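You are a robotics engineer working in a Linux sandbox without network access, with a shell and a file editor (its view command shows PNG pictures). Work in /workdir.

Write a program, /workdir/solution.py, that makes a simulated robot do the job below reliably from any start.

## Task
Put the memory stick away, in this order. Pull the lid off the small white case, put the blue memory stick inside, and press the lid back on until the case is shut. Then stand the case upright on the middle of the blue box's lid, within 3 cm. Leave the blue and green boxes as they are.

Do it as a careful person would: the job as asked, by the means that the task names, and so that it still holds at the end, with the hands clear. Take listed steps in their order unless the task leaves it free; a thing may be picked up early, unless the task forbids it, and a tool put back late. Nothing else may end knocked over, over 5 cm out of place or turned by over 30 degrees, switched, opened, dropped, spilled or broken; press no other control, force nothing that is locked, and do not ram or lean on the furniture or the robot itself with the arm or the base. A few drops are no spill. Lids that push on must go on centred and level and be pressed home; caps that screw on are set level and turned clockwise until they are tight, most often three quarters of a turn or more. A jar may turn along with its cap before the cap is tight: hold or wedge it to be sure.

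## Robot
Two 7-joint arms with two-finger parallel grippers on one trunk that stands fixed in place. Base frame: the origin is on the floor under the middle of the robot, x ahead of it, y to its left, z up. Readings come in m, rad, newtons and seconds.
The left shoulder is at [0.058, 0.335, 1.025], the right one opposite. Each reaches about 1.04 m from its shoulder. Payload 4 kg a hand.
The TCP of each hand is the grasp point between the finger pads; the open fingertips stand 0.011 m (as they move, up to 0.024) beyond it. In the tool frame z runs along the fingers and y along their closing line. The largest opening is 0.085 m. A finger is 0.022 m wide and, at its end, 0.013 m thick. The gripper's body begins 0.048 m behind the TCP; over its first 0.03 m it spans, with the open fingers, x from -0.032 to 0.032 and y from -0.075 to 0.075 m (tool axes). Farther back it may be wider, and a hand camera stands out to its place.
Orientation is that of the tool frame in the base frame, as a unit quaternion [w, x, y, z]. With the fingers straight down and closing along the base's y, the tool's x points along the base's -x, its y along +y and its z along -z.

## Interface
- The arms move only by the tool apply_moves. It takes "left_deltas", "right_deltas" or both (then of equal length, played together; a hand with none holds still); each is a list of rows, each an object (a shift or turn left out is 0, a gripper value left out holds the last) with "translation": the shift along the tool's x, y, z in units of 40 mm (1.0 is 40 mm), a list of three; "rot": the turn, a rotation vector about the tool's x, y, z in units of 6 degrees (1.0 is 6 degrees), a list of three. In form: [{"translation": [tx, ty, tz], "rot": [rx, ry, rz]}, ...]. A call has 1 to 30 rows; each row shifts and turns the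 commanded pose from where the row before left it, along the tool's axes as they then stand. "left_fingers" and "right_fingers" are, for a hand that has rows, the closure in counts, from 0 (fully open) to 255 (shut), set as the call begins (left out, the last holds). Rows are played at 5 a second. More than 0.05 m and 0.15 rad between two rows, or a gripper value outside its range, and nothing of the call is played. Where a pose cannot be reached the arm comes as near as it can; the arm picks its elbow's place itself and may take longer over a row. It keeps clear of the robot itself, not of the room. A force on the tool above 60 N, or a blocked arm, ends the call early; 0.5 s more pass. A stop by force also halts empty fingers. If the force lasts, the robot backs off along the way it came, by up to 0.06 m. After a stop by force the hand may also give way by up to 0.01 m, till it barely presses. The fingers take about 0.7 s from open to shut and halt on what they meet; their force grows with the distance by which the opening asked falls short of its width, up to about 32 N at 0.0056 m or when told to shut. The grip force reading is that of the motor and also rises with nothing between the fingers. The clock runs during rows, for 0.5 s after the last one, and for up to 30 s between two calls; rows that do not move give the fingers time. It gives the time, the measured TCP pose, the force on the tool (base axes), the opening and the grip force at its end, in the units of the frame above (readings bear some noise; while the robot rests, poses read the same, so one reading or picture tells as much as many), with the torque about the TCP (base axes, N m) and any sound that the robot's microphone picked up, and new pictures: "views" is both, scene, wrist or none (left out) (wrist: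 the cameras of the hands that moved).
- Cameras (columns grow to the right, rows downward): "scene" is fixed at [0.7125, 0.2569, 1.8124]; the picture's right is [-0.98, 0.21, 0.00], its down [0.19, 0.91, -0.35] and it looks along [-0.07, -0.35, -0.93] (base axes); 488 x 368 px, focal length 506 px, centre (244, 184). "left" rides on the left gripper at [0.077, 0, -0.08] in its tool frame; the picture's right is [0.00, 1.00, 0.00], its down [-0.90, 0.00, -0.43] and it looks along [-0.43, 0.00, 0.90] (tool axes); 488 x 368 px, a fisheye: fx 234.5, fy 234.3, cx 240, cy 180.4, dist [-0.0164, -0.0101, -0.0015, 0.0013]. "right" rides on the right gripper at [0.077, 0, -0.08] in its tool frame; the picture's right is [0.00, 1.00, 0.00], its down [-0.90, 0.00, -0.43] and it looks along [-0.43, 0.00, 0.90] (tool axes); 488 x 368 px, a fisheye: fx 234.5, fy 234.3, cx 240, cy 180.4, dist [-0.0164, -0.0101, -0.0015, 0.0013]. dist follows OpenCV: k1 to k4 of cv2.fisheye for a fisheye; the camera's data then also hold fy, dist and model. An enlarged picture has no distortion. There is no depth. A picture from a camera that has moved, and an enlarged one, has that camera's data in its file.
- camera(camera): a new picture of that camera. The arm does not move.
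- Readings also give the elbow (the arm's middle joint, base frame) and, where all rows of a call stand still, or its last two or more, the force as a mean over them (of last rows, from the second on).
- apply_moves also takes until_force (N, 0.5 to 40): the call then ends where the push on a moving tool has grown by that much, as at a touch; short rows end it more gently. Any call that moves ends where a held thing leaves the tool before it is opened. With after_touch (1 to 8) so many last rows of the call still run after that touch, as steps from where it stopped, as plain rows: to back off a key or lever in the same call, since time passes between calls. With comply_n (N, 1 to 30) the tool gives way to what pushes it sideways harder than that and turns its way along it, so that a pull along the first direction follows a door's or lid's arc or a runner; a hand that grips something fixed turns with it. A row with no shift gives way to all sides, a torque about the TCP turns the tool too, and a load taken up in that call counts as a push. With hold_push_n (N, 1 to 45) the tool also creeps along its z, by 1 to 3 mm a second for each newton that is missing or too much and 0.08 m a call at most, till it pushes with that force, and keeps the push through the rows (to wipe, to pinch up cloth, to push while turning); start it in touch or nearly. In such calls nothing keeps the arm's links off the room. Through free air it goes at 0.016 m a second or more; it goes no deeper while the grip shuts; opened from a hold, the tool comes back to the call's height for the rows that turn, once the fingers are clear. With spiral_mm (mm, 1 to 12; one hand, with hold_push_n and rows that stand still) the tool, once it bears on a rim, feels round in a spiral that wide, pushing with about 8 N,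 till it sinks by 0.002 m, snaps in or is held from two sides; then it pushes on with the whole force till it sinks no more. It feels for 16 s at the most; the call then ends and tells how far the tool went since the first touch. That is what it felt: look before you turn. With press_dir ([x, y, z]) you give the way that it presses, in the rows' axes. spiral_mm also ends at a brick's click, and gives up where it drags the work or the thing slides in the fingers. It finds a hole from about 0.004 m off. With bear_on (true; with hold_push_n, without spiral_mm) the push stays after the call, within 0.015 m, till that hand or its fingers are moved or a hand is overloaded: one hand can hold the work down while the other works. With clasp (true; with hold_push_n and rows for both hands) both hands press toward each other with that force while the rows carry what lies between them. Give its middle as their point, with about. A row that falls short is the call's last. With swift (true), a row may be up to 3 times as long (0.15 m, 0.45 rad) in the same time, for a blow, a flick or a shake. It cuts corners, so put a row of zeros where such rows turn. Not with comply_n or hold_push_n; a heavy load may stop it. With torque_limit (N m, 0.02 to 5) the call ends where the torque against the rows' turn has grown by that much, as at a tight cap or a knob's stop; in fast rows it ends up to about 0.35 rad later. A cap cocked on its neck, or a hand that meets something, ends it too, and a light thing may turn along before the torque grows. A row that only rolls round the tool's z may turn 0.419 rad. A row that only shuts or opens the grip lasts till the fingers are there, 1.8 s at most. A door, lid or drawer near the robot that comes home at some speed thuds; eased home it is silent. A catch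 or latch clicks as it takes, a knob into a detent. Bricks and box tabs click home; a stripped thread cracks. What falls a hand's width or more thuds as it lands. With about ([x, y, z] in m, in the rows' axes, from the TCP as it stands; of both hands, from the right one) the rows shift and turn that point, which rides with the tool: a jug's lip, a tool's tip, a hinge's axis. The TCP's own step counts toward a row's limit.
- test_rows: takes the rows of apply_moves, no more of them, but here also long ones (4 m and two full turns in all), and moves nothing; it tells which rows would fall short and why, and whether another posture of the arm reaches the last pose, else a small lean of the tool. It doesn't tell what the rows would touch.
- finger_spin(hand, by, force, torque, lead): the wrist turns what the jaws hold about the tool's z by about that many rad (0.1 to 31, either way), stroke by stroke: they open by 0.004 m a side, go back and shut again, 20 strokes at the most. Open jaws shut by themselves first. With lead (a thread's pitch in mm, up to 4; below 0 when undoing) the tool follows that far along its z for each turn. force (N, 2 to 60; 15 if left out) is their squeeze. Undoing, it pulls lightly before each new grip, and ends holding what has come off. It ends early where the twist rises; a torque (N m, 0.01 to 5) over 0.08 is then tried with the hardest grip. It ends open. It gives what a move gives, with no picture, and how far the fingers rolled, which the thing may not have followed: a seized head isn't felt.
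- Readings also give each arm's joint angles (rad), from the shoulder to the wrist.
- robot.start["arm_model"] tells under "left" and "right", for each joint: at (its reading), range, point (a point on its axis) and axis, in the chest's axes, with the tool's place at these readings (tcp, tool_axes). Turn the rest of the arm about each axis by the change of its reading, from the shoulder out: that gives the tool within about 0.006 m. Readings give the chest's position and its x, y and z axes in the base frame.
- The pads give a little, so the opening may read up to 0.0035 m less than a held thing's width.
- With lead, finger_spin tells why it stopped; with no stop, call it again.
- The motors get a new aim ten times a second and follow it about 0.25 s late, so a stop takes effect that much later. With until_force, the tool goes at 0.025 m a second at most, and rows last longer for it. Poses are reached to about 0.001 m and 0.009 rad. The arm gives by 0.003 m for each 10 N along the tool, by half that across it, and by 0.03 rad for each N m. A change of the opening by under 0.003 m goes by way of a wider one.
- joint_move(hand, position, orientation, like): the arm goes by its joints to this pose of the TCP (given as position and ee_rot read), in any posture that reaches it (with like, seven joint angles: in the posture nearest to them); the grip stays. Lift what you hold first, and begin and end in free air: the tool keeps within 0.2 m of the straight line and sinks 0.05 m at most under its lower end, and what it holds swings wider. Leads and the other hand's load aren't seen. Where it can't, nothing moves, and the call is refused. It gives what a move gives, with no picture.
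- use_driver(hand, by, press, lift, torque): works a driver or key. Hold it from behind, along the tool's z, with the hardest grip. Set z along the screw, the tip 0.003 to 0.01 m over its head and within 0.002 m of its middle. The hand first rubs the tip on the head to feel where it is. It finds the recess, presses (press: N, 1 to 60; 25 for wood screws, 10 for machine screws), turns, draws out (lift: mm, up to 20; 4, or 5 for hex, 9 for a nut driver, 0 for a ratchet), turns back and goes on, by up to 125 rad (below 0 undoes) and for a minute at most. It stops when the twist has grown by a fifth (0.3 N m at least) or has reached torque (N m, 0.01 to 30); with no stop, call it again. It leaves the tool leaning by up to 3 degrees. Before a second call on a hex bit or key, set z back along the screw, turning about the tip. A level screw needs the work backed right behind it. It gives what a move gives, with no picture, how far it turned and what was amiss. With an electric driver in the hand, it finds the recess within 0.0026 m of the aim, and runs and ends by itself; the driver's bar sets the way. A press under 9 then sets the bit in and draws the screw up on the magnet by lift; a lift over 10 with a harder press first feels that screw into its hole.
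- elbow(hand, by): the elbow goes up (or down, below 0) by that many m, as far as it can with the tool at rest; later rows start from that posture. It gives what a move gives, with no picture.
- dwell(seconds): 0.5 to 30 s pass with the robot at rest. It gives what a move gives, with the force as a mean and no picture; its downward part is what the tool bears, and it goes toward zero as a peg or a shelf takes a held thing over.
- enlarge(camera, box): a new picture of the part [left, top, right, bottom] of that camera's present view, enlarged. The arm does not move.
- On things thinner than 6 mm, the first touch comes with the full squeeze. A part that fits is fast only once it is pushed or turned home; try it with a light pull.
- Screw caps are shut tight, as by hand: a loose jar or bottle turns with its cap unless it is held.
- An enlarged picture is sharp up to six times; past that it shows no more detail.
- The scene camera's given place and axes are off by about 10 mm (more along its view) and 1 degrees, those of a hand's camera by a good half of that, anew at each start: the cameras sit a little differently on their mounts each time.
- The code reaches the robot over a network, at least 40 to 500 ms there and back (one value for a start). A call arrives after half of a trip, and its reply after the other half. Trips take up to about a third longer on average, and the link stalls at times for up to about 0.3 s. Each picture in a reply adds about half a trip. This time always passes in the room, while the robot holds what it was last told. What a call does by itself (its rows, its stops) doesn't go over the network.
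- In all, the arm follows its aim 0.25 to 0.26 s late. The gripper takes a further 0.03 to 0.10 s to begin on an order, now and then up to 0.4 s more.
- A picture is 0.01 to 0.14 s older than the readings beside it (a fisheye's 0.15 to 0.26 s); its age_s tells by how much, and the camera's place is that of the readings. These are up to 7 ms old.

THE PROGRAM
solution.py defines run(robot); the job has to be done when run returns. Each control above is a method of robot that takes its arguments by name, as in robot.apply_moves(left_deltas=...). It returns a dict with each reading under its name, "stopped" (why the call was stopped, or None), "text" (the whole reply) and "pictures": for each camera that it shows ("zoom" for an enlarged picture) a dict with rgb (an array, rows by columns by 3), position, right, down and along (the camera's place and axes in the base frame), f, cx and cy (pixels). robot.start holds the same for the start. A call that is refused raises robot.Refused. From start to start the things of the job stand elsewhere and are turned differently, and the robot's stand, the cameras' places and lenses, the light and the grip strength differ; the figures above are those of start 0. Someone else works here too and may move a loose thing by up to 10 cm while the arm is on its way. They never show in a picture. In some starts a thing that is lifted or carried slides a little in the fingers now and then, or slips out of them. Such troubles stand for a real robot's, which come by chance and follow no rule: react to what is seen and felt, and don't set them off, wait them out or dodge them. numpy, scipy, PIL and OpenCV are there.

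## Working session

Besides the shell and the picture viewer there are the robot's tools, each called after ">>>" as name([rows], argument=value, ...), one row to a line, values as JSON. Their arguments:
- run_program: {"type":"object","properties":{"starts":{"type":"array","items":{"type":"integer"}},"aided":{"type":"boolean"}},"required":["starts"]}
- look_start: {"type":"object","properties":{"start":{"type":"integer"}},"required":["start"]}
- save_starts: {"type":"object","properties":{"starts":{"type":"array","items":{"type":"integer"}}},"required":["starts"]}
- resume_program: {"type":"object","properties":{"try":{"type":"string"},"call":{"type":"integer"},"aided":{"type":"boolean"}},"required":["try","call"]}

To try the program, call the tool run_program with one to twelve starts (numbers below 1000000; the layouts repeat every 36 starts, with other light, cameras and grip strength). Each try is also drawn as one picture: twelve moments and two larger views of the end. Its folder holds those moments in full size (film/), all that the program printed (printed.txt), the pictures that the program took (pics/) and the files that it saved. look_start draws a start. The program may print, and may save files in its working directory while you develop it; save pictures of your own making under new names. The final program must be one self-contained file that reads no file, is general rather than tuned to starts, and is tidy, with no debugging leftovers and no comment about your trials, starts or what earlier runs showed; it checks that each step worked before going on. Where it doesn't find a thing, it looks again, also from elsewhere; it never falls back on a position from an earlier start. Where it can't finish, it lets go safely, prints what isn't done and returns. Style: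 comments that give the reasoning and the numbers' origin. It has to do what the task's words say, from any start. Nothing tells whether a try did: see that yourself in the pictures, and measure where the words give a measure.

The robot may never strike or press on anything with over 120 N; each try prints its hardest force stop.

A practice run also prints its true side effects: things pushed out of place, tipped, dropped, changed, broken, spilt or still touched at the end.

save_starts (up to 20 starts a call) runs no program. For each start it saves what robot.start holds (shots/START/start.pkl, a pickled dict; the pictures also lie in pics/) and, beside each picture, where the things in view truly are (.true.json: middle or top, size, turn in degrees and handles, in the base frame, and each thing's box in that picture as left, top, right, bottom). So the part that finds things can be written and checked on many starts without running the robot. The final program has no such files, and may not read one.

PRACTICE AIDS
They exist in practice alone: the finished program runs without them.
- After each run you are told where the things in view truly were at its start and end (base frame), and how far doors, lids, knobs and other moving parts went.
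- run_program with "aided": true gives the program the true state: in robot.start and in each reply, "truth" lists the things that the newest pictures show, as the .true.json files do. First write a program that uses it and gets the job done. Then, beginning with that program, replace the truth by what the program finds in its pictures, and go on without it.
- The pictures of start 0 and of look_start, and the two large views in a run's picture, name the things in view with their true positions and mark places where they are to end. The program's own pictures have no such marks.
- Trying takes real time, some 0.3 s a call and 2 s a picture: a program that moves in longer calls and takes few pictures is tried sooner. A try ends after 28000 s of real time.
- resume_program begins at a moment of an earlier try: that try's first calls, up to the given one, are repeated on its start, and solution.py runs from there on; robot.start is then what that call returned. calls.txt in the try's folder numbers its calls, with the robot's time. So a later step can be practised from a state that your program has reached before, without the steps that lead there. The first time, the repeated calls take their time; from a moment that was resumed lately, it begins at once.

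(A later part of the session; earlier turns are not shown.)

```bash
cd /workdir; cat src/c_eyes.py
```

```text
# ---------------------------------------------------------------------------- seeing
def rings(*sections, power=5, x=0.0):
    """Points round a rounded rectangle (a superellipse) for each (length, width, height) in mm."""
    turn = np.linspace(0, 2 * np.pi, 48, endpoint=False)
    unit = np.column_stack([np.cos(turn), np.sin(turn)])
    unit /= np.linalg.norm(unit, power, axis=1, keepdims=True)
    return np.vstack([np.column_stack([unit * (length / 2, width / 2) + (x, 0), np.full(48, z)])
                      for length, width, z in sections]) / 1000


def corners(box):
    return np.array(list(itertools.product(*box.T)))


# What draws a thing's outline, as measured in close pictures: convex parts, the foremost
# first; -1 marks a hollow. Of the stick it is the blue body.
LID_SHAPE = rings((54.7, 38.5, 0.3), (55.7, 39.5, 1.3), (55.7, 39.5, 8.3), (54.9, 38.7, 9.2))
BODY_SHAPE = rings((44, 31, 0), (47.8, 33.8, 3), (47, 33.3, 65))
STICK_SHAPE = rings((40.4, 13.5, 0), (43.8, 17, 2), (43.8, 17, 7), (40.4, 13.5, 9), power=10, x=-6.5)
SHAPES = {'lid': [(LID_SHAPE, 1)],
          'shut case': [(LID_SHAPE + (LID_SEAT + 0.0003) * UP, 1), (BODY_SHAPE, 1)],
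          'open case': [(rings((44.1, 31.2, 71.3)), -1),
                        (rings((48.4, 34.3, 64.5), (48.4, 34.3, 71.3)), 1), (BODY_SHAPE, 1)],
          'stick': [(STICK_SHAPE, 1)],
          'blue box': [(corners(thing_box('blue box') + [[0.0009], [-0.0007]]), 1)],    # blunt edges
          'green box': [(corners(thing_box('green box') + [[0.0009], [-0.0007]]), 1)]}
PLUG = skin(np.array([(0.020, -0.005, 0.004), (0.028, 0.005, 0.0067)]), 0.0015)
LID_RIM, LID_HOLLOW = rings((53.2, 37, 9.5)), rings((47, 31, 9.5))     # seen on an upturned lid
WHITE = ('shut case', 'open case', 'lid')

# How a thing can rest on a level surface, its usual way first. The shut case lies on its
# lid's edge, which stands out 3.5 mm on the long and 5 mm on the short sides.
QUARTER = np.pi / 2
OVERTURNED = pose(SIZE['lid'][2] * UP, (np.pi, 0, 0))
RESTS = {'shut case': [pose(), pose(0.017 * UP, (QUARTER - 0.054, 0, 0)),
                       pose(0.024 * UP, (0, QUARTER - 0.077, 0)), pose(0.075 * UP, (np.pi, 0, 0))],
         'open case': [pose(), pose(0.017 * UP, (QUARTER, 0, 0)), pose(0.024 * UP, (0, QUARTER, 0))],
         'stick': [pose(), pose(0.009 * UP, (QUARTER, 0, 0)),
                   pose(0.029 * UP, (0, -QUARTER, 0)), pose(0.029 * UP, (0, QUARTER, 0))],
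         'lid': [pose(), OVERTURNED], 'blue box': [pose()], 'green box': [pose()]}

# Colours are (yellowness, greenness): logarithms of channel ratios, 0 for the white case.
# The wood lies this far from white in any light, and so serves as the white balance.
WOOD = np.array([0.34, -0.05])
CAMERAS = ('scene', 'left', 'right')
AHEAD = np.array([0.6, 0.05, 0.78])         # where a table stands that both arms can work on
ARMS_LENGTH = 1.05                          # things farther from the robot are none of its job

# How far a pose may differ from its guess, along and about the base's axes or, for a thing
# between the pads, the tool's: there it can slide along x and z and turn about y.
BOUND, FREE = 1e-4, 1.0
RESTING = (FREE, FREE, BOUND, BOUND, BOUND, FREE)
HELD = (0.006, 0.002, 0.003, 0.01, 0.03, 0.02)
SURE = 0.72                                 # this much of an outline must lie on edges

Sighting = collections.namedtuple('Sighting', 'view points planes sure support pose')
UNSEEN = Sighting(None, None, None, 0.0, 0.0, None)


def ramp(x, zero, one):
    return np.clip((x - zero) / (one - zero), 0, 1)


def tints(rgb):
    """Each pixel's colour, and the logarithm of its brightness."""
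    smooth = cv2.GaussianBlur(rgb.astype(np.float32), (0, 0), 0.8)
    red, green, blue = np.log(smooth + 4).transpose(2, 0, 1)
    return np.dstack([(red + green) / 2 - blue, green - red]), green


def stated_pose(picture):
    T = pose(picture['position'])
    T[:3, :3] = np.column_stack([picture['right'], picture['down'], picture['along']])
    return T


def half_turn(name):
    """The half turn that leaves a thing's outline as it is."""
    return pose(2 * SHAPES[name][-1][0].mean(axis=0) * (1, 1, 0), np.pi * UP)


class View:
    """A picture without distortion, and for each thing how much each pixel looks like it."""

    def __init__(self, picture, camera, cast):
        self.index = 6 * CAMERAS.index(camera)
        self.stated = stated_pose(picture)
        self.f, self.centre = picture['f'], np.array([picture['cx'], picture['cy']])
        tint, bright = tints(picture['rgb'])
        yellow, green = (tint - np.float32(cast)).transpose(2, 0, 1)
        wood = (abs(yellow - WOOD[0]) < 0.14) & (abs(green - WOOD[1]) < 0.1)
        bright = bright - (np.median(bright[wood]) if wood.mean() > 0.02 else np.log(110))
        grey = ramp(yellow, 0.3, 0.12) * ramp(yellow, -0.4, -0.2) * ramp(abs(green), 0.3, 0.15)
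        # Against the wood the fingers' brightness is about -0.7 and the lid's 0.45.
        self.like = dict.fromkeys(WHITE, grey * ramp(bright, -0.6, 0.5))
        # The stick's colour is about (-0.6, 0.3), the blue box's (-0.6, 0), the green's (0.4, 0.7).
        blue, hue = ramp(yellow, -0.1, -0.45), green / np.maximum(-yellow, 0.1)
        self.like['stick'] = blue * ramp(hue, 0.2, 0.35) * ramp(hue, 1.3, 0.8)
        self.like['blue box'] = blue * ramp(hue, 0.35, 0.2)
        self.like['green box'] = ramp(green, 0.15, 0.5) * ramp(yellow, -0.1, 0.1)
        self.like['button'] = ramp(green, -0.4, -0.7)
        self.like['wood'] = np.float32(wood & (bright > -0.6))
        self.like['shade'] = np.dstack([yellow, green, bright / 2])      # shadows count for less
        # The hands and the blue box may stand in front of a thing.
        self.like['cover'] = np.float32((grey > 0.5) & (bright < -0.3) | (self.like['blue box'] > 0.5))

    def frame(self, belief):
        """The camera's pose, corrected for how it sits on its mount."""
        return self.stated @ pose(*belief[self.index:self.index + 6].reshape(2, 3))

    def pixels(self, points):
        return self.centre + self.f * points[..., :2] / np.maximum(points[..., 2:], 0.01)

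    def rays(self, pixels):
        return np.insert((pixels - self.centre) / self.f, 2, 1, axis=-1)

    def sample(self, name, pixels):
        values = cv2.remap(self.like[name], np.float32(pixels).reshape(1, -1, 2), None,
                           cv2.INTER_LINEAR, borderMode=cv2.BORDER_REPLICATE)
        return values.reshape(pixels.shape[:-1] + self.like[name].shape[2:])

    def blobs(self, name):
        """The patches of a thing's colour as (mask, centre, area), the largest first."""
        mask = cv2.morphologyEx(np.uint8(self.like[name] > 0.33), cv2.MORPH_OPEN, np.ones((2, 2)))
        count, labels, stats, centres = cv2.connectedComponentsWithStats(mask)
        order = sorted(range(1, count), key=lambda k: -stats[k, cv2.CC_STAT_AREA])
        return [(labels == k, centres[k], float(stats[k, cv2.CC_STAT_AREA])) for k in order[:25]]

    def outline(self, name, T):
        """The points on the outline of a thing at T (camera frame), and the outward normals.

        The third result marks the points that have another part of the thing behind them.
        """
        found, solids = [], 0
        hulls = [cv2.convexHull(np.float32(self.pixels(placed(T, part)))) for part, sign in SHAPES[name] if sign > 0]
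        for part, sign in SHAPES[name]:
            if sign < 0 and inverse(T)[2, 3] < part[0, 2] + 0.02:
                continue                    # a hollow shows only from its open side
            pixels = np.float32(self.pixels(placed(T, part)))
            a = cv2.convexHull(pixels, returnPoints=False)[:, 0]
            b = np.roll(a, -1)
            lengths = np.linalg.norm(pixels[b] - pixels[a], axis=1)
            run = np.interp(np.arange(0.5, 60) / 60 * lengths.sum(),
                            np.append(0, lengths.cumsum()), np.arange(len(a) + 1))
            k, share = run.astype(int), run[:, None] % 1
            points = part[a[k]] * (1 - share) + part[b[k]] * share
            normals = sign * (pixels[b[k]] - pixels[a[k]])[:, ::-1] * (1, -1) / lengths[k, None]
            within = np.array([[cv2.pointPolygonTest(hull, p.tolist(), False) >= 0 for hull in hulls]
                               for p in self.pixels(placed(T, points))])
            behind = within[:, solids + (sign > 0):].any(axis=1)
            found.append(np.column_stack([points, normals, behind])[~within[:, :solids].any(axis=1)])
            solids += sign > 0
        found = np.vstack(found)
        return found[:, :3], found[:, 3:5], found[:, 5] > 0

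    def edges(self, name, T, reach):
        """Seek the thing's edge up to `reach` metres to each side of its outline.

        Returns the outline's points that have one, the planes from the camera through these
        edges, the share of the outline that has its edge close by, and these edges' strength.
        Edges need not show where something covers them, or where white lies on white.
        """
        points, normals, inner = self.outline(name, T)
        pixels = self.pixels(placed(T, points))
        span = int(np.clip(reach * self.f / T[2, 3], 3, 60))
        offsets = np.arange(-span - 3, span + 4)
        profile = self.sample(name, pixels[:, None] + offsets[:, None] * normals[:, None])
        fall, offsets = profile[:, :-4] - profile[:, 4:], offsets[2:-2]
        best = 1 + np.argmax((fall * (1 - 0.5 * abs(offsets) / span))[:, 1:-1], axis=1)
        before, peak, after = (fall[np.arange(len(best)), best + i] for i in (-1, 0, 1))
        vertex = (after - before) / np.maximum(4 * peak - 2 * before - 2 * after, 1e-6)
        offset = offsets[best] + np.clip(vertex, -1, 1)
        tangents = np.insert(normals[:, ::-1] * (1, -1), 2, 0, axis=1)
        planes = np.cross(self.rays(pixels + offset[:, None] * normals), tangents)
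        planes /= np.linalg.norm(planes, axis=1, keepdims=True)

        shown = ((pixels > 2) & (pixels < np.array(self.like[name].shape[::-1]) - 3)).all(axis=1)
        inside = pixels - 3 * normals
        bare = shown & ~inner & (self.sample('cover', inside) - self.sample(name, inside) < 0.5)
        seen = shown & (peak > 0.07)
        close = seen & (abs(offset) < span / 2 + 0.5)
        sure = close.sum() / max((close | bare).sum(), 0.6 * (~inner).sum())
        return points[seen], planes[seen], sure, np.minimum(peak[close], 0.3).sum()

    def overlay(self, name, T, worth):
        """Slide the thing's silhouette over a map at quarter size to where it covers the most.

        Returns what it covers there, and the shift in full pixels.
        """
        parts = [self.pixels(placed(T, part)) / 4 for part, sign in SHAPES[name] if sign > 0]
        low, high = np.floor(np.vstack(parts).min(axis=0)), np.ceil(np.vstack(parts).max(axis=0))
        if (high - low).max() > 200:
            return -np.inf, np.zeros(2)
        silhouette = np.zeros((high - low + 1).astype(int)[::-1], np.float32)
        for part in parts:
            cv2.fillConvexPoly(silhouette, cv2.convexHull(np.int32(16 * (part - low))), 1, shift=4)
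        rows, columns = silhouette.shape
        covered = cv2.matchTemplate(np.pad(worth, ((rows,), (columns,))), silhouette, cv2.TM_CCORR)
        _, most, _, place = cv2.minMaxLoc(covered)
        return most, 4 * (place - low - (columns, rows)) + 1.5


class Eyes:
    """Finds the things, and learns on the way how the cameras sit and how high the table is."""

    def __init__(self, robot, arms):
        self.robot, self.arms = robot, arms
        self.first = robot.start['pictures']
        self.mounts = {side: inverse(arm.pose) @ stated_pose(self.first[side]) for side, arm in arms.items()}
        self.casts = {}
        self.at = {}                        # where the things are that no hand carries
        self.table_outline = None
        # Six corrections for each camera, in its own frame, then the table's height. The
        # cameras' spreads are the data sheet's, the largest along the view.
        self.belief = np.append(np.zeros(18), AHEAD[2])
        scene, hand = [0.008, 0.008, 0.015] + [0.012] * 3, [0.004, 0.004, 0.008] + [0.008] * 3
        self.certainty = np.diag(np.array(scene + hand + hand + [0.03]) ** -2)

    # ---- pictures
    def picture(self, camera, point, radius):
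        """An enlarged picture of what lies round a point, or None if that is out of view."""
        lens = self.first[camera]
        C = stated_pose(lens) if camera == 'scene' else self.arms[camera].pose @ self.mounts[camera]
        x, y, z = placed(inverse(C), point)
        off_axis = np.arctan2(np.hypot(x, y), z)
        # The fisheyes are near enough to equidistant for choosing a part of the picture.
        spread = lens['f'] * (np.tan(off_axis) if camera == 'scene' else off_axis)
        centre = (lens['cx'], lens['cy']) + spread * np.array([x, y]) / max(np.hypot(x, y), 1e-9)
        size = np.array(lens['rgb'].shape[1::-1])
        half = np.clip(lens['f'] * np.arctan(radius / np.linalg.norm((x, y, z))), 30, size[1] / 2)
        if off_axis > np.radians(62) or (abs(centre - size / 2) > size / 2 + half / 2).any():
            return None
        centre = np.clip(centre, half, size - half)
        box = np.append(centre - half, centre + half).astype(int).tolist()
        return self.robot.enlarge(camera=camera, box=box)['pictures']['zoom']

    def view(self, camera, point, radius):
        if camera not in self.casts and not self.balance(camera):
            return None
        picture = self.picture(camera, point, radius)
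        return picture and View(picture, camera, self.casts[camera])

    def balance(self, camera):
        """Take a camera's colour cast from the wood: brighter than floor and hands, not white."""
        picture = self.picture(camera, AHEAD, 0.15)
        if picture:
            tint, bright = tints(picture['rgb'])
            usable = picture['rgb'].max(axis=2) < 250
            low, high = np.percentile(bright[usable], (60, 90))
            self.casts[camera] = np.median(tint[usable & (bright >= low) & (bright <= high)], axis=0) - WOOD
        return bool(picture)

    # ---- the table
    @property
    def table(self):
        return self.belief[18]

    def touched_table(self, height):
        """A touch tells the table's height to 0.3 mm, and through that something of the cameras."""
        self.certainty[18, 18] += 0.0003 ** -2
        change = np.linalg.inv(self.certainty)[18] * (height - self.table) / 0.0003 ** 2
        self.adopt(self.belief + change)

    def adopt(self, belief):
        for name, T in self.at.items():
            self.at[name] = moved(T, (belief[18] - self.table) * UP)
        self.belief = belief

    def hit(self, view, pixels, height):
        """Where the rays through the pixels come down to that height."""
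        C = view.frame(self.belief)
        rays = view.rays(pixels) @ C[:3, :3].T
        return C[:3, 3] + rays * (height - C[2, 3]) / np.minimum(rays[..., 2:], -1e-3)
< truncated lines 276-284 >
...d_button(self):
        """The red stop button, 0.1 m above the table, is only something to keep clear of."""
        for camera in CAMERAS:
            view = self.view(camera, middle('blue box', self.at['blue box']), 0.6)
            for _, centre, area in view.blobs('button') if view else []:
                place = self.hit(view, centre, self.table + 0.1) - 0.1 * UP
                if np.hypot(*place[:2]) < ARMS_LENGTH and area * (distance(view.stated, pose(place)) / view.f) ** 2 > 0.02 ** 2:
                    self.at['button'] = pose(place)
                    return

    def inland(self, point):
        """How far inside the table's edge a point lies."""
        return cv2.pointPolygonTest(self.table_outline, (float(point[0]), float(point[1])), True)

    def level(self, name, view, pixel):
        """The height of what a thing seen at that pixel rests on."""
        if name == 'blue box':
            return self.table + SIZE['green box'][2]
        if name != 'green box' and 'blue box' in self.at:
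            box = self.at['blue box']
            height = top('blue box', box)[2]
            spot = placed(inverse(box), self.hit(view, pixel, height + SIZE[name][2] / 2))
            if view.stated[2, 3] > height + 0.05 and (abs(spot) < thing_box('blue box')[1] + 0.01)[:2].all():
                return height
        return self.table

    # ---- fitting outlines
    def solve(self, sightings, T, guess, spread, blurs, doubt=1.0, axes=np.eye(3)):
        """From T, find the pose and the corrections that best put the outlines on their edges.

        An edge is good to 0.3 mm and half a pixel. Errors along an outline go together, so
        its 60 points count as 10 only, and all of it may look swollen or shrunk by that much.
        Cauchy weights disarm edges that stray by more than the blur. With little `doubt` the
        cameras and the outline's size are taken as they are.
        """
        freedom = np.kron(np.eye(2), axes) / spread
        prior = block_diag(self.certainty / doubt, freedom @ freedom.T)
        rests = spread == RESTING           # then the thing rises and sinks with the table
        x = np.concatenate([np.zeros(19), (T - guess)[:3, 3], turn_of(T @ inverse(guess))])
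        for blur in blurs:
            certainty, slope = prior.copy(), prior @ x
            for view, points, planes, *_ in sightings:
                C = view.frame(self.belief + x[:19])
                seen = placed(inverse(C) @ T, points)
                error = (seen * planes).sum(axis=1)
                normals = planes @ C[:3, :3].T
                J = np.zeros((len(points), 25))
                J[:, view.index:view.index + 6] = -np.hstack([planes, np.cross(seen, planes)])
                J[:, 18] = rests * normals[:, 2]
                J[:, 19:] = np.hstack([normals, np.cross(points @ T[:3, :3].T, normals)])
                noise = 0.0003 + 0.5 * distance(C, T) / view.f
                weight = 10 / 60 / noise ** 2 / (1 + (error / (noise + blur)) ** 2)
                W = np.diag(weight) - np.outer(weight, weight) / (weight.sum() + noise ** -2 / doubt)
                certainty += J.T @ W @ J
                slope += J.T @ W @ error
            x -= np.linalg.solve(certainty, slope)
            T = moved(guess, x[19:22] + rests * x[18] * UP)
            T[:3, :3] = pose(turn=x[22:])[:3, :3] @ T[:3, :3]
        return T, self.belief + x[:19], certainty

    def align(self, view, name, T, guess, spread=RESTING, axes=np.eye(3)):
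        """Draw the outline of the thing at T onto its edges, from 6 mm off down to 1.5 mm."""
        C, rests = view.frame(self.belief), spread == RESTING
        if rests:                           # the table's height and the cameras may still be off
            spread = (FREE, FREE, 0.01, BOUND, BOUND, FREE)
        scale = max(1, SIZE[name][0] / 0.07)        # the boxes are less true to their shape
        for reach in scale * np.array([0.006, 0.005, 0.003, 0.002, 0.0015]):
            found = (view,) + view.edges(name, inverse(C) @ T, reach)
            T = self.solve([found], T, guess, spread, [reach / 3 - 0.0005] * 3, 1e-4, axes)[0]
        rise = T[2, 3] - guess[2, 3]
        if rests:
            T = self.right_way_round(view, name, T)
        points, planes, sure, support = view.edges(name, inverse(C) @ T, reach)
        if rests:
            ray = middle(name, T) - C[:3, 3]
            T = moved(T, ray * rise / max(-ray[2], 0.02))
            sure *= abs(rise) < 0.02 + 0.02 * np.linalg.norm(ray)
        return Sighting(view, points, planes, sure, support, T)

    def right_way_round(self, view, name, T):
        """Outlines do not tell the stick's ends or the lid's faces apart. In doubt T stands."""
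        if name == 'stick' and abs(T[2, 0]) < 0.5:
            clear_view = distance(view.stated, T) > 0.15        # any nearer, the pads flank its ends
            if clear_view and self.plug_shows(view, T @ half_turn(name)) > self.plug_shows(view, T) + 0.1:
                return T @ half_turn(name)
        elif name == 'lid':
            face = inverse(view.frame(self.belief)) @ (T if upright(T) else T @ OVERTURNED)
            rim, hollow = (view.sample('shade', view.pixels(placed(face, ring)))[:, 2] for ring in (LID_RIM, LID_HOLLOW))
            contrast = np.median(rim - hollow)      # about 0.17 if the hollow is up, else 0
            if contrast > 0.08 if upright(T) else contrast < 0.04:
                return T @ OVERTURNED
        return T

    def plug_shows(self, view, T):
        """The blue body is alike at both ends. The plug, bright or dark, differs from all round it."""
        def shown(kind, shift=0):
            return view.sample(kind, view.pixels(placed(inverse(view.frame(self.belief)) @ moved(T, shift), PLUG)))

        aside, beyond = 0.014 * np.cross(UP, T[:3, 0]), 0.017 * T[:3, 0]
        around = [np.median(shown('shade', shift - 0.003 * UP), axis=0) for shift in (aside, -aside, beyond)]
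        contrasts = ramp(np.linalg.norm(shown('shade') - np.array(around)[:, None], axis=2), 0, 0.3)
        return np.mean((1 - shown('stick')) * contrasts, axis=1).min()

    def fit(self, view, name, blob):
        """Try each way of resting and each turn on a patch of colour; refine the best of them.

        The thing is also tried nearer and farther, as the cameras may be 0.015 m off that way.
        """
        mask, centre = blob
        worth = np.where(mask, 1, 0.75 * np.maximum(view.like['cover'], view.like[name] > 0.33) - 1)
        worth = cv2.resize(np.float32(worth), None, fx=0.25, fy=0.25, interpolation=cv2.INTER_AREA)
        to_camera, level = inverse(view.frame(self.belief)), self.level(name, view, centre)

        def slid(T, rise, pixel):
            inner = placed(T, SHAPES[name][-1][0].mean(axis=0))
            covered, shift = view.overlay(name, to_camera @ moved(T, self.hit(view, pixel, inner[2]) - inner), worth)
            return covered, moved(T, self.hit(view, pixel + shift, inner[2]) - inner), rise, pixel + shift

        guesses = []
        for rest in RESTS[name]:
            trials = []
            yaws = np.radians(np.arange(0, 180 if upright(rest) else 360, 12))
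            for yaw, rise in itertools.product(yaws, (0, -0.012, 0.012)):
                trials.append(slid(standing((level + rise) * UP, yaw) @ rest, rise, centre))
            # Seen from near by, a silhouette changes as it slides; so the best slide once more.
            trials = [slid(*trial[1:]) for trial in sorted(trials, key=lambda trial: -trial[0])[:12]]
            guesses += sorted(trials, key=lambda trial: -trial[0])[:3]
        # A guess has to account for half of the patch, and nearly for as much as the best does.
        needed = max(0.5 * mask.sum() / 16, 0.8 * max(guess[0] for guess in guesses))
        fits = [self.align(view, name, T, moved(T, -rise * UP)) for covered, T, rise, _ in guesses if covered >= needed]
        return max(fits, default=UNSEEN, key=lambda s: s.sure + 0.1 * (
            upright(s.pose) + (name == 'stick' and self.plug_shows(view, s.pose))))

    # ---- looking
    def patches(self, view, name):
        """The patches of colour that could be the thing, by size and place: (place, blob)."""
        x, y, z = SIZE[name]
        ground = np.maximum.reduce([view.like[kind] for kind in ('wood', 'blue box', 'green box')])
        for mask, centre, area in view.blobs(name):
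            place = self.hit(view, centre, self.level(name, view, centre) + z / 2)
            area *= (placed(inverse(view.stated), place)[2] / view.f) ** 2
            if name in WHITE and 'button' in self.at and distance(pose(place), self.at['button']) < 0.11:
                continue                    # the button's box is light grey
            if np.hypot(*place[:2]) < ARMS_LENGTH and 0.06 < area / (x * y + x * z) < 2.5:
                border = cv2.dilate(np.uint8(mask), np.ones((15, 15))) > mask
                if ground[border].mean() > 0.1:
                    yield place, (mask, centre)

    def around(self, name, camera, point):
        return self.view(camera, point, 0.045 + 0.6 * max(SIZE[name]))

    def recognise(self, view, name, near):
        """The thing, if one of the two patches nearest to a point is it and nothing else white."""
        for place, blob in sorted(self.patches(view, name), key=lambda p: np.linalg.norm(p[0] - near))[:2]:
            found = self.fit(view, name, blob) if np.linalg.norm(place - near) < 0.12 else UNSEEN
            rivals = [other for other in WHITE if name in WHITE and other != name]
            if found.sure > SURE and all(self.fit(view, other, blob).sure < found.sure + 0.05 for other in rivals):
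                return found
        return None

    def check(self, name, camera, T):
        """Look for a resting thing where it should be."""
        view = self.around(name, camera, middle(name, T))
        if not view:
            return None
        found = self.align(view, name, T, T)
        # In a hand's shadow the edges are faint; fewer will do to confirm that nothing changed.
        unchanged = distance(found.pose, T) < 0.003 and angle(found.pose, T) < 0.05
        if found.sure > (SURE - 0.1 if unchanged else SURE + 0.1):
            return found
        return self.recognise(view, name, middle(name, T))

    def search(self, name, camera, near):
        """Look for a resting thing all over the table, nearest to a point first."""
        view = self.view(camera, near * (1, 1, 0) + self.table * UP, 0.4)
        places = [place for place, _ in self.patches(view, name)] if view else []
        for place in sorted(places, key=lambda place: np.linalg.norm(place - near))[:4]:
            view = self.around(name, camera, place)
            found = view and self.recognise(view, name, place)
            if found:
                return found
        return None

    def merge(self, name, sightings):
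        """A resting thing's pose from several sightings, the closest one leading.

        Their differences tell how the cameras sit, if the thing's outline is true enough.
        """
        lead = max(sightings, key=lambda s: s.sure * s.view.f / distance(s.view.stated, s.pose))
        agreeing = []
        for s in sightings:
            if s.pose[:3, 0] @ lead.pose[:3, 0] < -0.5:
                s = s._replace(points=placed(half_turn(name), s.points), pose=s.pose @ half_turn(name))
            if distance(s.pose, lead.pose) < 0.06 and angle(s.pose, lead.pose) < 0.2:
                agreeing.append(s)
        T, belief, C = self.solve(agreeing, lead.pose, lead.pose, RESTING, (0.03, 0.01, 0.003, 0.001, 0, 0))
        change = belief - self.belief
        if change @ self.certainty @ change > 6 ** 2:      # no camera is that far off: the thing moved
            T, belief, C = self.solve([lead], lead.pose, lead.pose, RESTING, (0.003, 0.001, 0, 0))
        elif len(agreeing) > 1 and name in WHITE + ('blue box',):
            self.certainty = C[:19, :19] - C[:19, 19:] @ np.linalg.solve(C[19:, 19:], C[19:, :19])
            self.adopt(belief)
        return moved(T, (self.table - belief[18]) * UP)

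    def locate(self, name, cameras, every=False):
        """Find a resting thing anew, with the first camera that shows it or with every one.

        Returns the weight of the evidence: 0 if it is unseen, up to 1 for each camera.
        """
        known, sightings = self.at.get(name), []
        for camera in cameras:
            guess = sightings[0].pose if sightings else known
            found = guess is not None and self.check(name, camera, guess)
            if not found and not sightings:
                found = self.search(name, camera, AHEAD if guess is None else middle(name, guess))
            if found:
                sightings.append(found)
                if not every:
                    break
        if not sightings:
            return 0
        T = self.merge(name, sightings)
        if known is not None and name != 'stick' and angle(T @ half_turn(name), known) < angle(T, known):
            T = T @ half_turn(name)         # the same pose, told as it was before
        self.at[name] = T
        return sum(s.sure ** 3 for s in sightings)

    def glimpse(self, name, camera, T):
        """Measure a thing in that camera's hand, where it may have slid from T. None if unseen."""
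        view, tool = self.around(name, camera, middle(name, T)), self.arms[camera].pose
        if not view:
            return None
        # One camera tells depth and tilt poorly, so T stands unless another pose fits clearly better.
        kept = Sighting(view, *view.edges(name, inverse(view.frame(self.belief)) @ T, 0.0015), T)
        down = -tool[2, :3] * (1, 0, 1)
        guesses = [tool @ pose(sag * down + across * np.cross(down, (0, 1, 0)), (0, turn, 0)) @ inverse(tool) @ T
                   for sag, across, turn in itertools.product(
                       (0, 0.008, 0.016), (0, 0.008, -0.008), (0, 0.15, -0.15, 0.35, -0.35))]
        fits = [self.align(view, name, guess, guess, HELD, tool[:3, :3]) for guess in guesses]
        weights = [1.6, 1.4] + [1] * (len(fits) - 1)
        best = max(zip(weights, [kept] + fits), key=lambda fit: fit[0] * fit[1].support)[1]
        return best if best is kept or best.sure > SURE else None

    def stick_inside(self, camera):
        """Whether blue as large as a quarter of the stick's end shows within the open case's rim."""
        found = self.check('open case', camera, self.at['open case'])
        if not found:
            raise Setback('the inside of the case is not to be seen')
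        view, hollow = found.view, SHAPES['open case'][0][0]
        seen = placed(inverse(view.frame(self.belief)) @ found.pose, hollow)
        rim = cv2.fillConvexPoly(np.zeros_like(view.like['stick']), np.int32(view.pixels(seen)), 1)
        area = (rim * view.like['stick']).sum() * (seen[:, 2].mean() / view.f) ** 2
        return area > SIZE['stick'][1] * SIZE['stick'][2] / 4
```

```bash
cd /workdir; cat dev/debug.py; cat dev/drop.py; cat dev/p.py; cat dev/sq.sh dev/lg.sh; cat dev/plan.py
```

```text
# ======== development only
import time as _time, pickle as _pickle, traceback as _tb
_LOG=open('log.txt','w'); _TR={}; _Q={}; _LT=['']; _N=[0]; _T=[0.]; _CALL=[0]
_print=print
def log(*a): _print('[%d %.0fs]'%(_CALL[0],_T[0]),*a,file=_LOG,flush=True)
_TN={'shut case':'small case','open case':'small case','lid':'small case lid','stick':'usb stick','blue box':'box lid','green box':'green'}
def _note(r):
    _T[0]=r.get('time',_T[0]) or _T[0]
    for k in('left','right'):
        if k+'_joint angles' in r: _Q[k]=np.round(np.degrees(r[k+'_joint angles'])).astype(int).tolist()
    for t in r.get('truth',[]) or []:
        _TR['green' if t['name']=='box' and t['size'][0]>.15 else t['name']]=t
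def _vs(name,T):
    t=_TR.get(_TN[name]); s='%s z%.3f yaw %.0f tilt %.0f'%(np.round(T[:2,3],3),T[2,3],np.degrees(bearing(T[:3,0])),np.degrees(np.arccos(min(1,T[2,2]))))
    if t:
        c=placed(T,UP*({'shut case':.0355,'blue box':.099}.get(name,SIZE[name][2]/2))); per=360 if name=='stick' else 90 if name=='green box' else 180
        s+=' ERR %s %.1f (true tilt %s)'%(np.round((c-t['centre'])*1000,1),(np.degrees(bearing(T[:3,0]))-t['yaw']+per/2)%per-per/2,t['tilt'])
    return s
class _Spy:
    def __init__(s,r): s._r=r; s.start=r.start; s.Refused=r.Refused; _note(r.start)
    def __getattr__(s,k):
        f=getattr(s._r,k)
        def g(**kw):
            r=f(**kw); _CALL[0]+=1; _note(r); _LT[0]=r['text']
            if r.get('stopped') and 'as much as was asked' not in r['stopped']: log('STOPPED',r['stopped'])
            if k!='test_rows' and 'heard' in r['text']: log([l for l in r['text'].splitlines() if l.startswith('heard')])
            return r
        return g
_vi=View.__init__
def _vinit(s,picture,camera,cast): _vi(s,picture,camera,cast); s.pic=picture; s.cam=camera; s.cast=cast; _N[0]+=1; s.n=_N[0]; _LAST[0]=s
View.__init__=_vinit; _LAST=[None]
def _save(E,v,name,s,tag):
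    im=np.ascontiguousarray(v.pic['rgb'][...,::-1])
    if s:
        T,b,_=E.solve([s],s.pose,s.pose,(.03,.03,.03,.1,.1,.1),[.003,.001,0,0],1e-4); Tc=inverse(v.frame(b))@T
        for p in v.pixels(placed(Tc,v.outline(name,Tc)[0])): cv2.circle(im,(int(p[0]*8),int(p[1]*8)),10,(0,0,255),-1,cv2.LINE_AA,3)
    cv2.putText(im,'%d %s %s %s %s'%(v.n,tag,name,v.cam,'%.2f'%s.sure if s else 'NONE'),(4,18),0,.6,(0,255,255),2); cv2.imwrite('v%03d.jpg'%v.n,im)
    if not s or s.sure<.86: _pickle.dump((v.pic,v.cam,v.cast,E.belief,E.certainty,dict(E.at),E.table_outline),open('v%03d.pkl'%v.n,'wb'))
def _wrap(cls,k,after):
    f=getattr(cls,k)
    def g(s,*a,**kw):
        n=_N[0]; r=f(s,*a,**kw); after(s,r,n,*a,**kw); return r
    setattr(cls,k,g)
def _seen(tag):
    def after(E,r,n,name,camera,*a,**kw):
        log('  ',tag,name,camera,'v%d'%_N[0] if _N[0]>n else 'no view','sure %.2f '%r.sure+_vs(name,r.pose)+(' KEPT' if tag=='glimpse' and r.pose is a[0] else '') if r else 'NONE')
        if _N[0]>n: _save(E,_LAST[0],name,r,tag)
        if _N[0]>n and tag=='glimpse': v=_LAST[0]; _pickle.dump((v.pic,v.cam,v.cast,E.belief,E.certainty,name,a[0],E.arms[camera].pose,_TR.get(_TN[name])),open('g%03d.pkl'%v.n,'wb'))
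    return after
for _k in('check','search','glimpse'):
    if hasattr(Eyes,_k): _wrap(Eyes,_k,_seen(_k))
_wrap(Eyes,'merge',lambda E,r,n,name,s:len(s)>1 and log(' MERGE',name,len(s),_vs(name,r),'table %.4f '%E.table))
def _P(T): return '%s az %.0f pitch %.0f'%(np.round(T[:3,3],3),np.degrees(bearing(T[:3,0]+T[:3,2])),np.degrees(np.arcsin(np.clip(-T[2,2],-1,1))))
def _before(cls,k,fmt):
    f=getattr(cls,k)
    def g(s,*a,**kw): log(k,fmt(s,*a,**kw)); return f(s,*a,**kw)
    setattr(cls,k,g)
for _k in('survey','open_case','fill_case','close_case','deliver','let_go','look_inside'): _before(Job,_k,lambda s:'='*20)
_before(Hands,'grasp',lambda s,arm,name,g:'%s %s grip %s %s'%(arm.side,name,[i for i,h in enumerate(GRIPS[name]) if h is g],_P(s.at[name]@g.pose)))
_before(Hands,'stopover',lambda s,e:e.name)
_wrap(Hands,'travel',lambda s,r,n,arm,goal,*a,**k:log(' travel',arm.side,_P(goal),'err',np.round((arm.pose-goal)[:3,3]*1000,1),'tw %.0f'%np.degrees(arm.angles(goal)[0]),_Q[arm.side],np.round(arm.elbow,2)))
_wrap(Hands,'grasp',lambda s,r,n,arm,name,g:log(' grasped',r,'%.4f'%arm.opening,np.round((arm.grip.pose-g.pose)[:3,3]*1000,1) if r else ''))
_wrap(Hands,'carry',lambda s,r,n,arm,e:(_G.__setitem__(0,r@arm.grip.pose),log(' carried',e.name,_P(_G[0]))))
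_G=[np.eye(4)]
_wrap(Arm,'feel',lambda s,r,n,t,f,*a:r and log(' felt',f,np.round(s.pose[:3,3],4),'vs goal',np.round((s.pose-_G[0])[:3,3]*1000,1)))
_wrap(Arm,'can_follow',lambda s,r,n,p:r or log(' cannot follow',s.side,_LT[0][_LT[0].find('(row'):][:70]))
_wrap(Job,'tap',lambda s,r,n,*a:log(' tap %.4f table %.4f'%(r,s.eyes.table)))
_wrap(Eyes,'stick_inside',lambda s,r,n,*a:log(' inside',r))
def print(*a): log('PRINT',*a); _print(*a)
_wrap(Arm,'raise_elbow',lambda s,r,n:log(' elbow',s.side,np.round((s.pose-s.aim)[:3,3]*1000,1),_Q[s.side],np.round(s.elbow,2)))
_wrap(Arm,'unwind',lambda s,r,n:log(' UNWIND',s.side,np.round((s.pose-s.aim)[:3,3]*1000,1),_Q[s.side]))
_run=run
def run(robot):
    t=_time.process_time()
    try: _run(_Spy(robot))
    except Exception: log(_tb.format_exc()); print(_tb.format_exc()[-600:])
    print('%.0f s, cpu %.0f'%(_T[0],_time.process_time()-t))
_before(Hands,'drag',lambda s,n:n); _before(Hands,'take_over',lambda s,a:a.side); _before(Job,'turn_lid_over',lambda s:'='*20)

# practice only: stage mishaps by opening the fingers; the mode follows from where the stick lies
_MODE=[None]; _DONE=set()
def _once(k):
    if _MODE[0]==k and k not in _DONE: _DONE.add(k); log('INJECT',k); return True
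def _drop(arm):
    arm.fingers(min(.085,arm.grip.width+.04)); arm.wait(1); arm.fingers(0); raise Setback('staged drop')
_ji2=Job.__init__
def _jinit2(s,robot):
    _ji2(s,robot); c=np.array(_TR['usb stick']['centre'][:2]); _MODE[0]=min(_PLAN,key=lambda p:np.linalg.norm(c-p[0]))[1]; print('mode',_MODE[0])
Job.__init__=_jinit2
_fc=Job.fill_case
def _fill(s):
    if _once('flip'):
        s.let_go(); e=Errand('lid',lambda a,g:[moved(max([pose(turn=(a.inward*QUARTER,0,0))@pose(turn=k*QUARTER*UP) for k in range(4)],key=lambda T:(T@g.pose)[2,0]),AHEAD+(-n,0,.18)) for n in(0,.05)])
        lay=s.at['lid']; a=s.fetch(e); s.carry(a,e); s.take_over(s.other(a)); s.put(s.other(a),s.to_table('lid',s.places('lid',lay,[OVERTURNED]))); s.at.pop('lid'); raise Setback('staged flip')
    if _once('drag'):
        s.let_go(); s.drag('stick'); s.drag('lid')
    _fc(s)
Job.fill_case=_fill
_ca=Hands.carry
def _carry(s,arm,e):
    if e.target=='blue box' and _once('case high'):
        arm.follow([moved(arm.aim,.13*UP)@pose(turn=(0,.2,.15))]); _drop(arm)
    if e.name=='lid' and not e.target and _once('lid askew'):
        arm.follow([moved(arm.aim,(.012,.008,0))]); _drop(arm)
    g=_ca(s,arm,e)
    if e.target=='blue box' and _once('case box'): arm.follow([moved(arm.aim,(-.03,.01,.01))@pose(turn=(0,.3,.2))]); _drop(arm)
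    if e.name=='stick' and e.target and _once('stick rim'): arm.follow([moved(arm.aim,(.012,.012,0))]); _drop(arm)
    if e.name=='lid' and e.target and _once('lid aside'): arm.follow([arm.aim@pose(turn=(0,.3,0))]); _drop(arm)
    return g
Hands.carry=_carry
_PLAN= [([0.484, 0.066], 'flip'), ([0.612, -0.091], 'drag'), ([0.453, -0.049], 'drag'), ([0.628, -0.098], 'case box'), ([0.587, 0.071], 'stick rim'), ([0.54, -0.107], 'none'), ([0.586, 0.093], 'lid askew'), ([0.608, -0.099], 'lid askew'), ([0.652, -0.059], 'stick rim'), ([0.558, -0.134], 'lid aside'), ([0.581, -0.148], 'case box'), ([0.529, -0.041], 'flip')]
#!/bin/sh
# sq.sh RUN FROM THING : the main events and where THING is
sed -n "/$2/,\$p" /workdir/runs/$1/log.txt | grep "grasp \|stopover\|drag\|PRINT\|take_over\|MERGE \($3\)" | sed 's/ERR.*true tilt/T/; s/) table.*//; s/  */ /g; s/\[ /[/g; s/^\[\([0-9]*\) [0-9]*s\]/\1/' | uniq -f1 | cut -c1-110
#!/bin/sh
# lg.sh RUN FROM TO [grep -v pattern]
sed -n "/$2/,/$3/p" /workdir/runs/$1/log.txt | grep -v "${4:-check\|search\|elbow\|box}" | sed 's/ table 0.78[0-9]*//; s/(true tilt \([0-9]*\))/T\1/; s/  */ /g; s/\[ /[/g; s/=*$//' | cut -c1-160
import sys,json
P=[]
for a in sys.argv[1:]:
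    n,m=a.split(':')
    for c in('scene','left','right'):
        t=[t for t in json.load(open(f'/workdir/shots/{int(n)%36}/pics/000_{c}.true.json'))['things'] if t['name']=='usb stick']
        if t: P.append((t[0]['centre'][:2],m.replace('_',' '))); break
print('_PLAN=',P)
```

```bash
cd /workdir; for s in 1 13 14 16 20; do echo "=== $s"; grep -n "Setback\|INJECT\|Done\|Not done" runs/026_start$s/log.txt | head -20; done; ls runs/026_start13 | head -20
```

```text
=== 1
96:[116 137s] INJECT flip
129:[168 234s] PRINT Setback: staged flip.
278:[359 604s] PRINT Setback: no hand gets hold of the lid.
414:[531 847s] PRINT Done: the stick is in the shut case, which stands on the blue box.
=== 13
88:[109 153s] INJECT lid askew
89:[113 159s] PRINT Setback: staged drop.
203:[260 410s] PRINT Setback: no hand gets hold of the lid.
303:[391 613s] PRINT Setback: no hand gets hold of the lid.
402:[519 817s] PRINT Setback: no hand gets hold of the lid.
491:[636 996s] PRINT Setback: no hand gets hold of the lid.
495:[642 1012s] PRINT Not done: shut the case, stand the case on the blue box.
=== 14
85:[102 137s] INJECT lid askew
86:[106 143s] PRINT Setback: staged drop.
131:[163 221s] PRINT Setback: the right arm stopped: stopped in row 9 (right hand): the held thing left the tool; the commanded pose is now the measured one.
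181:[216 293s] PRINT Setback: the right arm stopped: stopped in row 16 (right hand): the held thing left the tool; the commanded pose is now the measured one.
267:[319 470s] PRINT Setback: the right hand cannot bring the lid to its place.
368:[449 661s] PRINT Done: the stick is in the shut case, which stands on the blue box.
=== 16
145:[175 281s] INJECT lid aside
146:[179 290s] PRINT Setback: staged drop.
215:[265 426s] PRINT Setback: the right hand cannot bring the lid to its place.
324:[399 655s] PRINT Done: the stick is in the shut case, which stands on the blue box.
=== 20
96:[115 174s] INJECT flip
130:[167 282s] PRINT Setback: staged flip.
245:[304 574s] PRINT Setback: no hand gets hold of the lid.
338:[416 803s] PRINT Setback: no hand gets hold of the lid.
393:[480 884s] PRINT Setback: the right hand cannot bring the lid to its place.
535:[665 1201s] PRINT Done: the stick is in the shut case, which stands on the blue box.
calls.txt
film.png
g032.pkl
g033.pkl
g095.pkl
g096.pkl
log.txt
printed.txt
solution.py
v002.jpg
v003.jpg
v003.pkl
v004.jpg
v008.jpg
v008.pkl
v011.jpg
v011.pkl
v013.jpg
v015.jpg
v016.jpg
```

```bash
cd /workdir; dev/sq.sh 026_start1 "staged flip" "lid\|open" | head -50; echo ======; dev/lg.sh 026_start14 "^.2[5-9][0-9] " "cannot bring" | tail -28
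```

```text
168 PRINT Setback: staged flip.
187 MERGE open case 3 [0.636 -0.051] z0.785 yaw 107 tilt 0 T 0
191 MERGE lid 2 [0.656 0.075] z0.795 yaw 107 tilt 180 T 179
194 grasp right open case grip [0] [0.642 -0.069 0.815] az 107 pitch 30
199 MERGE open case 3 [0.636 -0.051] z0.785 yaw 107 tilt 0 T 0
219 MERGE open case 3 [0.61 -0.124] z0.785 yaw 107 tilt 0 T 0
222 grasp right stick grip [0] [0.5 0.053 0.81 ] az -41 pitch 90
257 MERGE lid 3 [0.656 0.075] z0.785 yaw 107 tilt 0 T 179
257 grasp left open case grip [] [0.606 -0.113 0.821] az -72 pitch 17
265 MERGE open case 3 [0.61 -0.124] z0.785 yaw 107 tilt 0 T 0
275 stopover lid
275 grasp left lid grip [1] [0.656 0.075 0.808] az 107 pitch 90
284 stopover lid
284 drag lid
305 stopover lid
305 drag lid
316 MERGE lid 2 [0.574 0.042] z0.795 yaw 87 tilt 180 T 180
316 stopover lid
316 drag lid
329 MERGE lid 2 [0.6 0.091] z0.795 yaw 89 tilt 180 T 180
329 stopover lid
329 drag lid
346 stopover lid
346 drag lid
359 MERGE lid 2 [0.608 0.095] z0.795 yaw 89 tilt 180 T 180
359 PRINT Setback: no hand gets hold of the lid.
383 MERGE open case 3 [0.611 -0.124] z0.785 yaw 108 tilt 0 T 0
386 MERGE lid 3 [0.608 0.095] z0.795 yaw 89 tilt 180 T 180
404 grasp left lid grip [21] [0.608 0.095 0.808] az -91 pitch 90
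409 MERGE lid 2 [0.608 0.096] z0.795 yaw 90 tilt 180 T 180
423 take_over right
445 MERGE lid 2 [0.711 -0.2 ] z0.785 yaw -72 tilt 0 T 0
445 grasp left open case grip [] [0.607 -0.113 0.821] az -72 pitch 17
453 MERGE open case 3 [0.611 -0.124] z0.785 yaw 108 tilt 0 T 0
461 grasp right lid grip [0] [0.711 -0.2 0.808] az -72 pitch 90
466 MERGE lid 3 [0.712 -0.2 ] z0.785 yaw -72 tilt 0 T 0
531 PRINT Done: the stick is in the shut case, which stands on the blue box.
531 PRINT 847 s, cpu 173
======
[264 358s] glimpse stick right v151 sure 0.98 [0.587 0.032] z0.920 yaw 89 tilt 91 ERR [1.2 1.6 0.4] -91.8 T90
[265 358s] carried stick [0.58 0.003 0.872] az 74 pitch 1
[269 370s] look_inside 
[271 375s] travel right [0.56 -0.34 1.15] az 50 pitch 45 err [1.2 -2.5 1.2] tw 51 [11, 16, 50, 90, 122, -83, -82] [0.18 -0.31 1.43]
[273 389s] UNWIND right [0. -0.2 0. ] [-26, 13, 0, 89, -47, 72, 90]
[275 393s] travel right [0.557 0.006 0.941] az 34 pitch 65 err [-0.1 -1.2 -2.1] tw -0 [39, 29, 8, 94, -8, 32, 7] [0.23 -0.2 1.39]
[277 393s] inside True
[277 393s] close_case 
[280 393s] MERGE lid 3 [0.659 0.031] z0.796 yaw 71 tilt 180 ERR [0.6 0.4 0.6] 0.3 T180 
[280 393s] turn_lid_over 
[280 393s] let_go 
[285 403s] travel right [0.56 -0.34 1.15] az 50 pitch 45 err [-0.8 -1.4 -0.3] tw 51 [-28, 13, -1, 89, -46, 72, 90] [0.14 -0.38 1.43]
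[285 403s] grasp left lid grip [23] [0.661 0.038 0.811] az -109 pitch 70
[287 408s] travel left [0.669 0.061 0.877] az -109 pitch 70 err [1.6 4.7 -0.9] tw -85 [1, 65, -48, 45, 23, 78, 80] [0.44 0.33 1.2 ]
[290 408s] MERGE lid 2 [0.659 0.03 ] z0.796 yaw 71 tilt 180 ERR [0.6 -0.6 0.6] 0.3 T180 
[298 421s] grasped True 0.0408 [-0.9 -0.5 -1.1]
[300 423s] glimpse lid left v165 sure 1.00 [0.661 0.031] z0.811 yaw 71 tilt 180 ERR [0.8 0.1 0.9] 0.3 T180 KEPT
[304 435s] travel left [0.599 0.066 1.039] az -91 pitch -20 err [1.3 3.9 -2.4] tw -64 [-33, 85, -62, 83, -52, 63, 136] [0.41 0.57 1.07]
[305 435s] glimpse lid left v166 sure 0.92 [0.601 0.054] z1.044 yaw 35 tilt 90 ERR [-0.4 1.4 0.4] 9.4 T90
[305 435s] carried lid [0.6 0.066 1.023] az -91 pitch -20
[305 435s] take_over right
[307 444s] travel right [0.601 -0.035 1.044] az 45 pitch -0 err [0.6 -1.2 -0.6] tw -28 [-10, 54, -15, 86, -81, 82, 48] [0.39 -0.4 1.27]
[309 445s] glimpse lid left v167 sure 0.95 [0.601 0.054] z1.044 yaw 33 tilt 90 ERR [-0.4 1.3 0.3] 6.9 T90 KEPT
[314 456s] glimpse lid right v168 sure 0.83 [0.6 0.056] z1.045 yaw 46 tilt 90 ERR [-1.3 3.2 0.9] 15.4 T90
[316 463s] travel left [0.56 0.34 1.15] az -50 pitch 45 err [-1.7 2.7 -5.4] tw -51 [-59, 17, -43, 89, -34, 63, 81] [0.12 0.44 1.43]
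[318 470s] travel right [0.586 -0.101 0.821] az 17 pitch 90 err [1.5 1. -0.7] tw -7 [35, 49, 22, 77, -20, 58, 8] [0.33 -0.15 1.3 ]
[319 470s] glimpse lid right v169 sure 0.95 [0.586 -0.1 ] z0.809 yaw -73 tilt 2 ERR [-2.2 0.2 -2.1] -0.2 T0
[319 470s] PRINT Setback: the right hand cannot bring the lid to its place.
```

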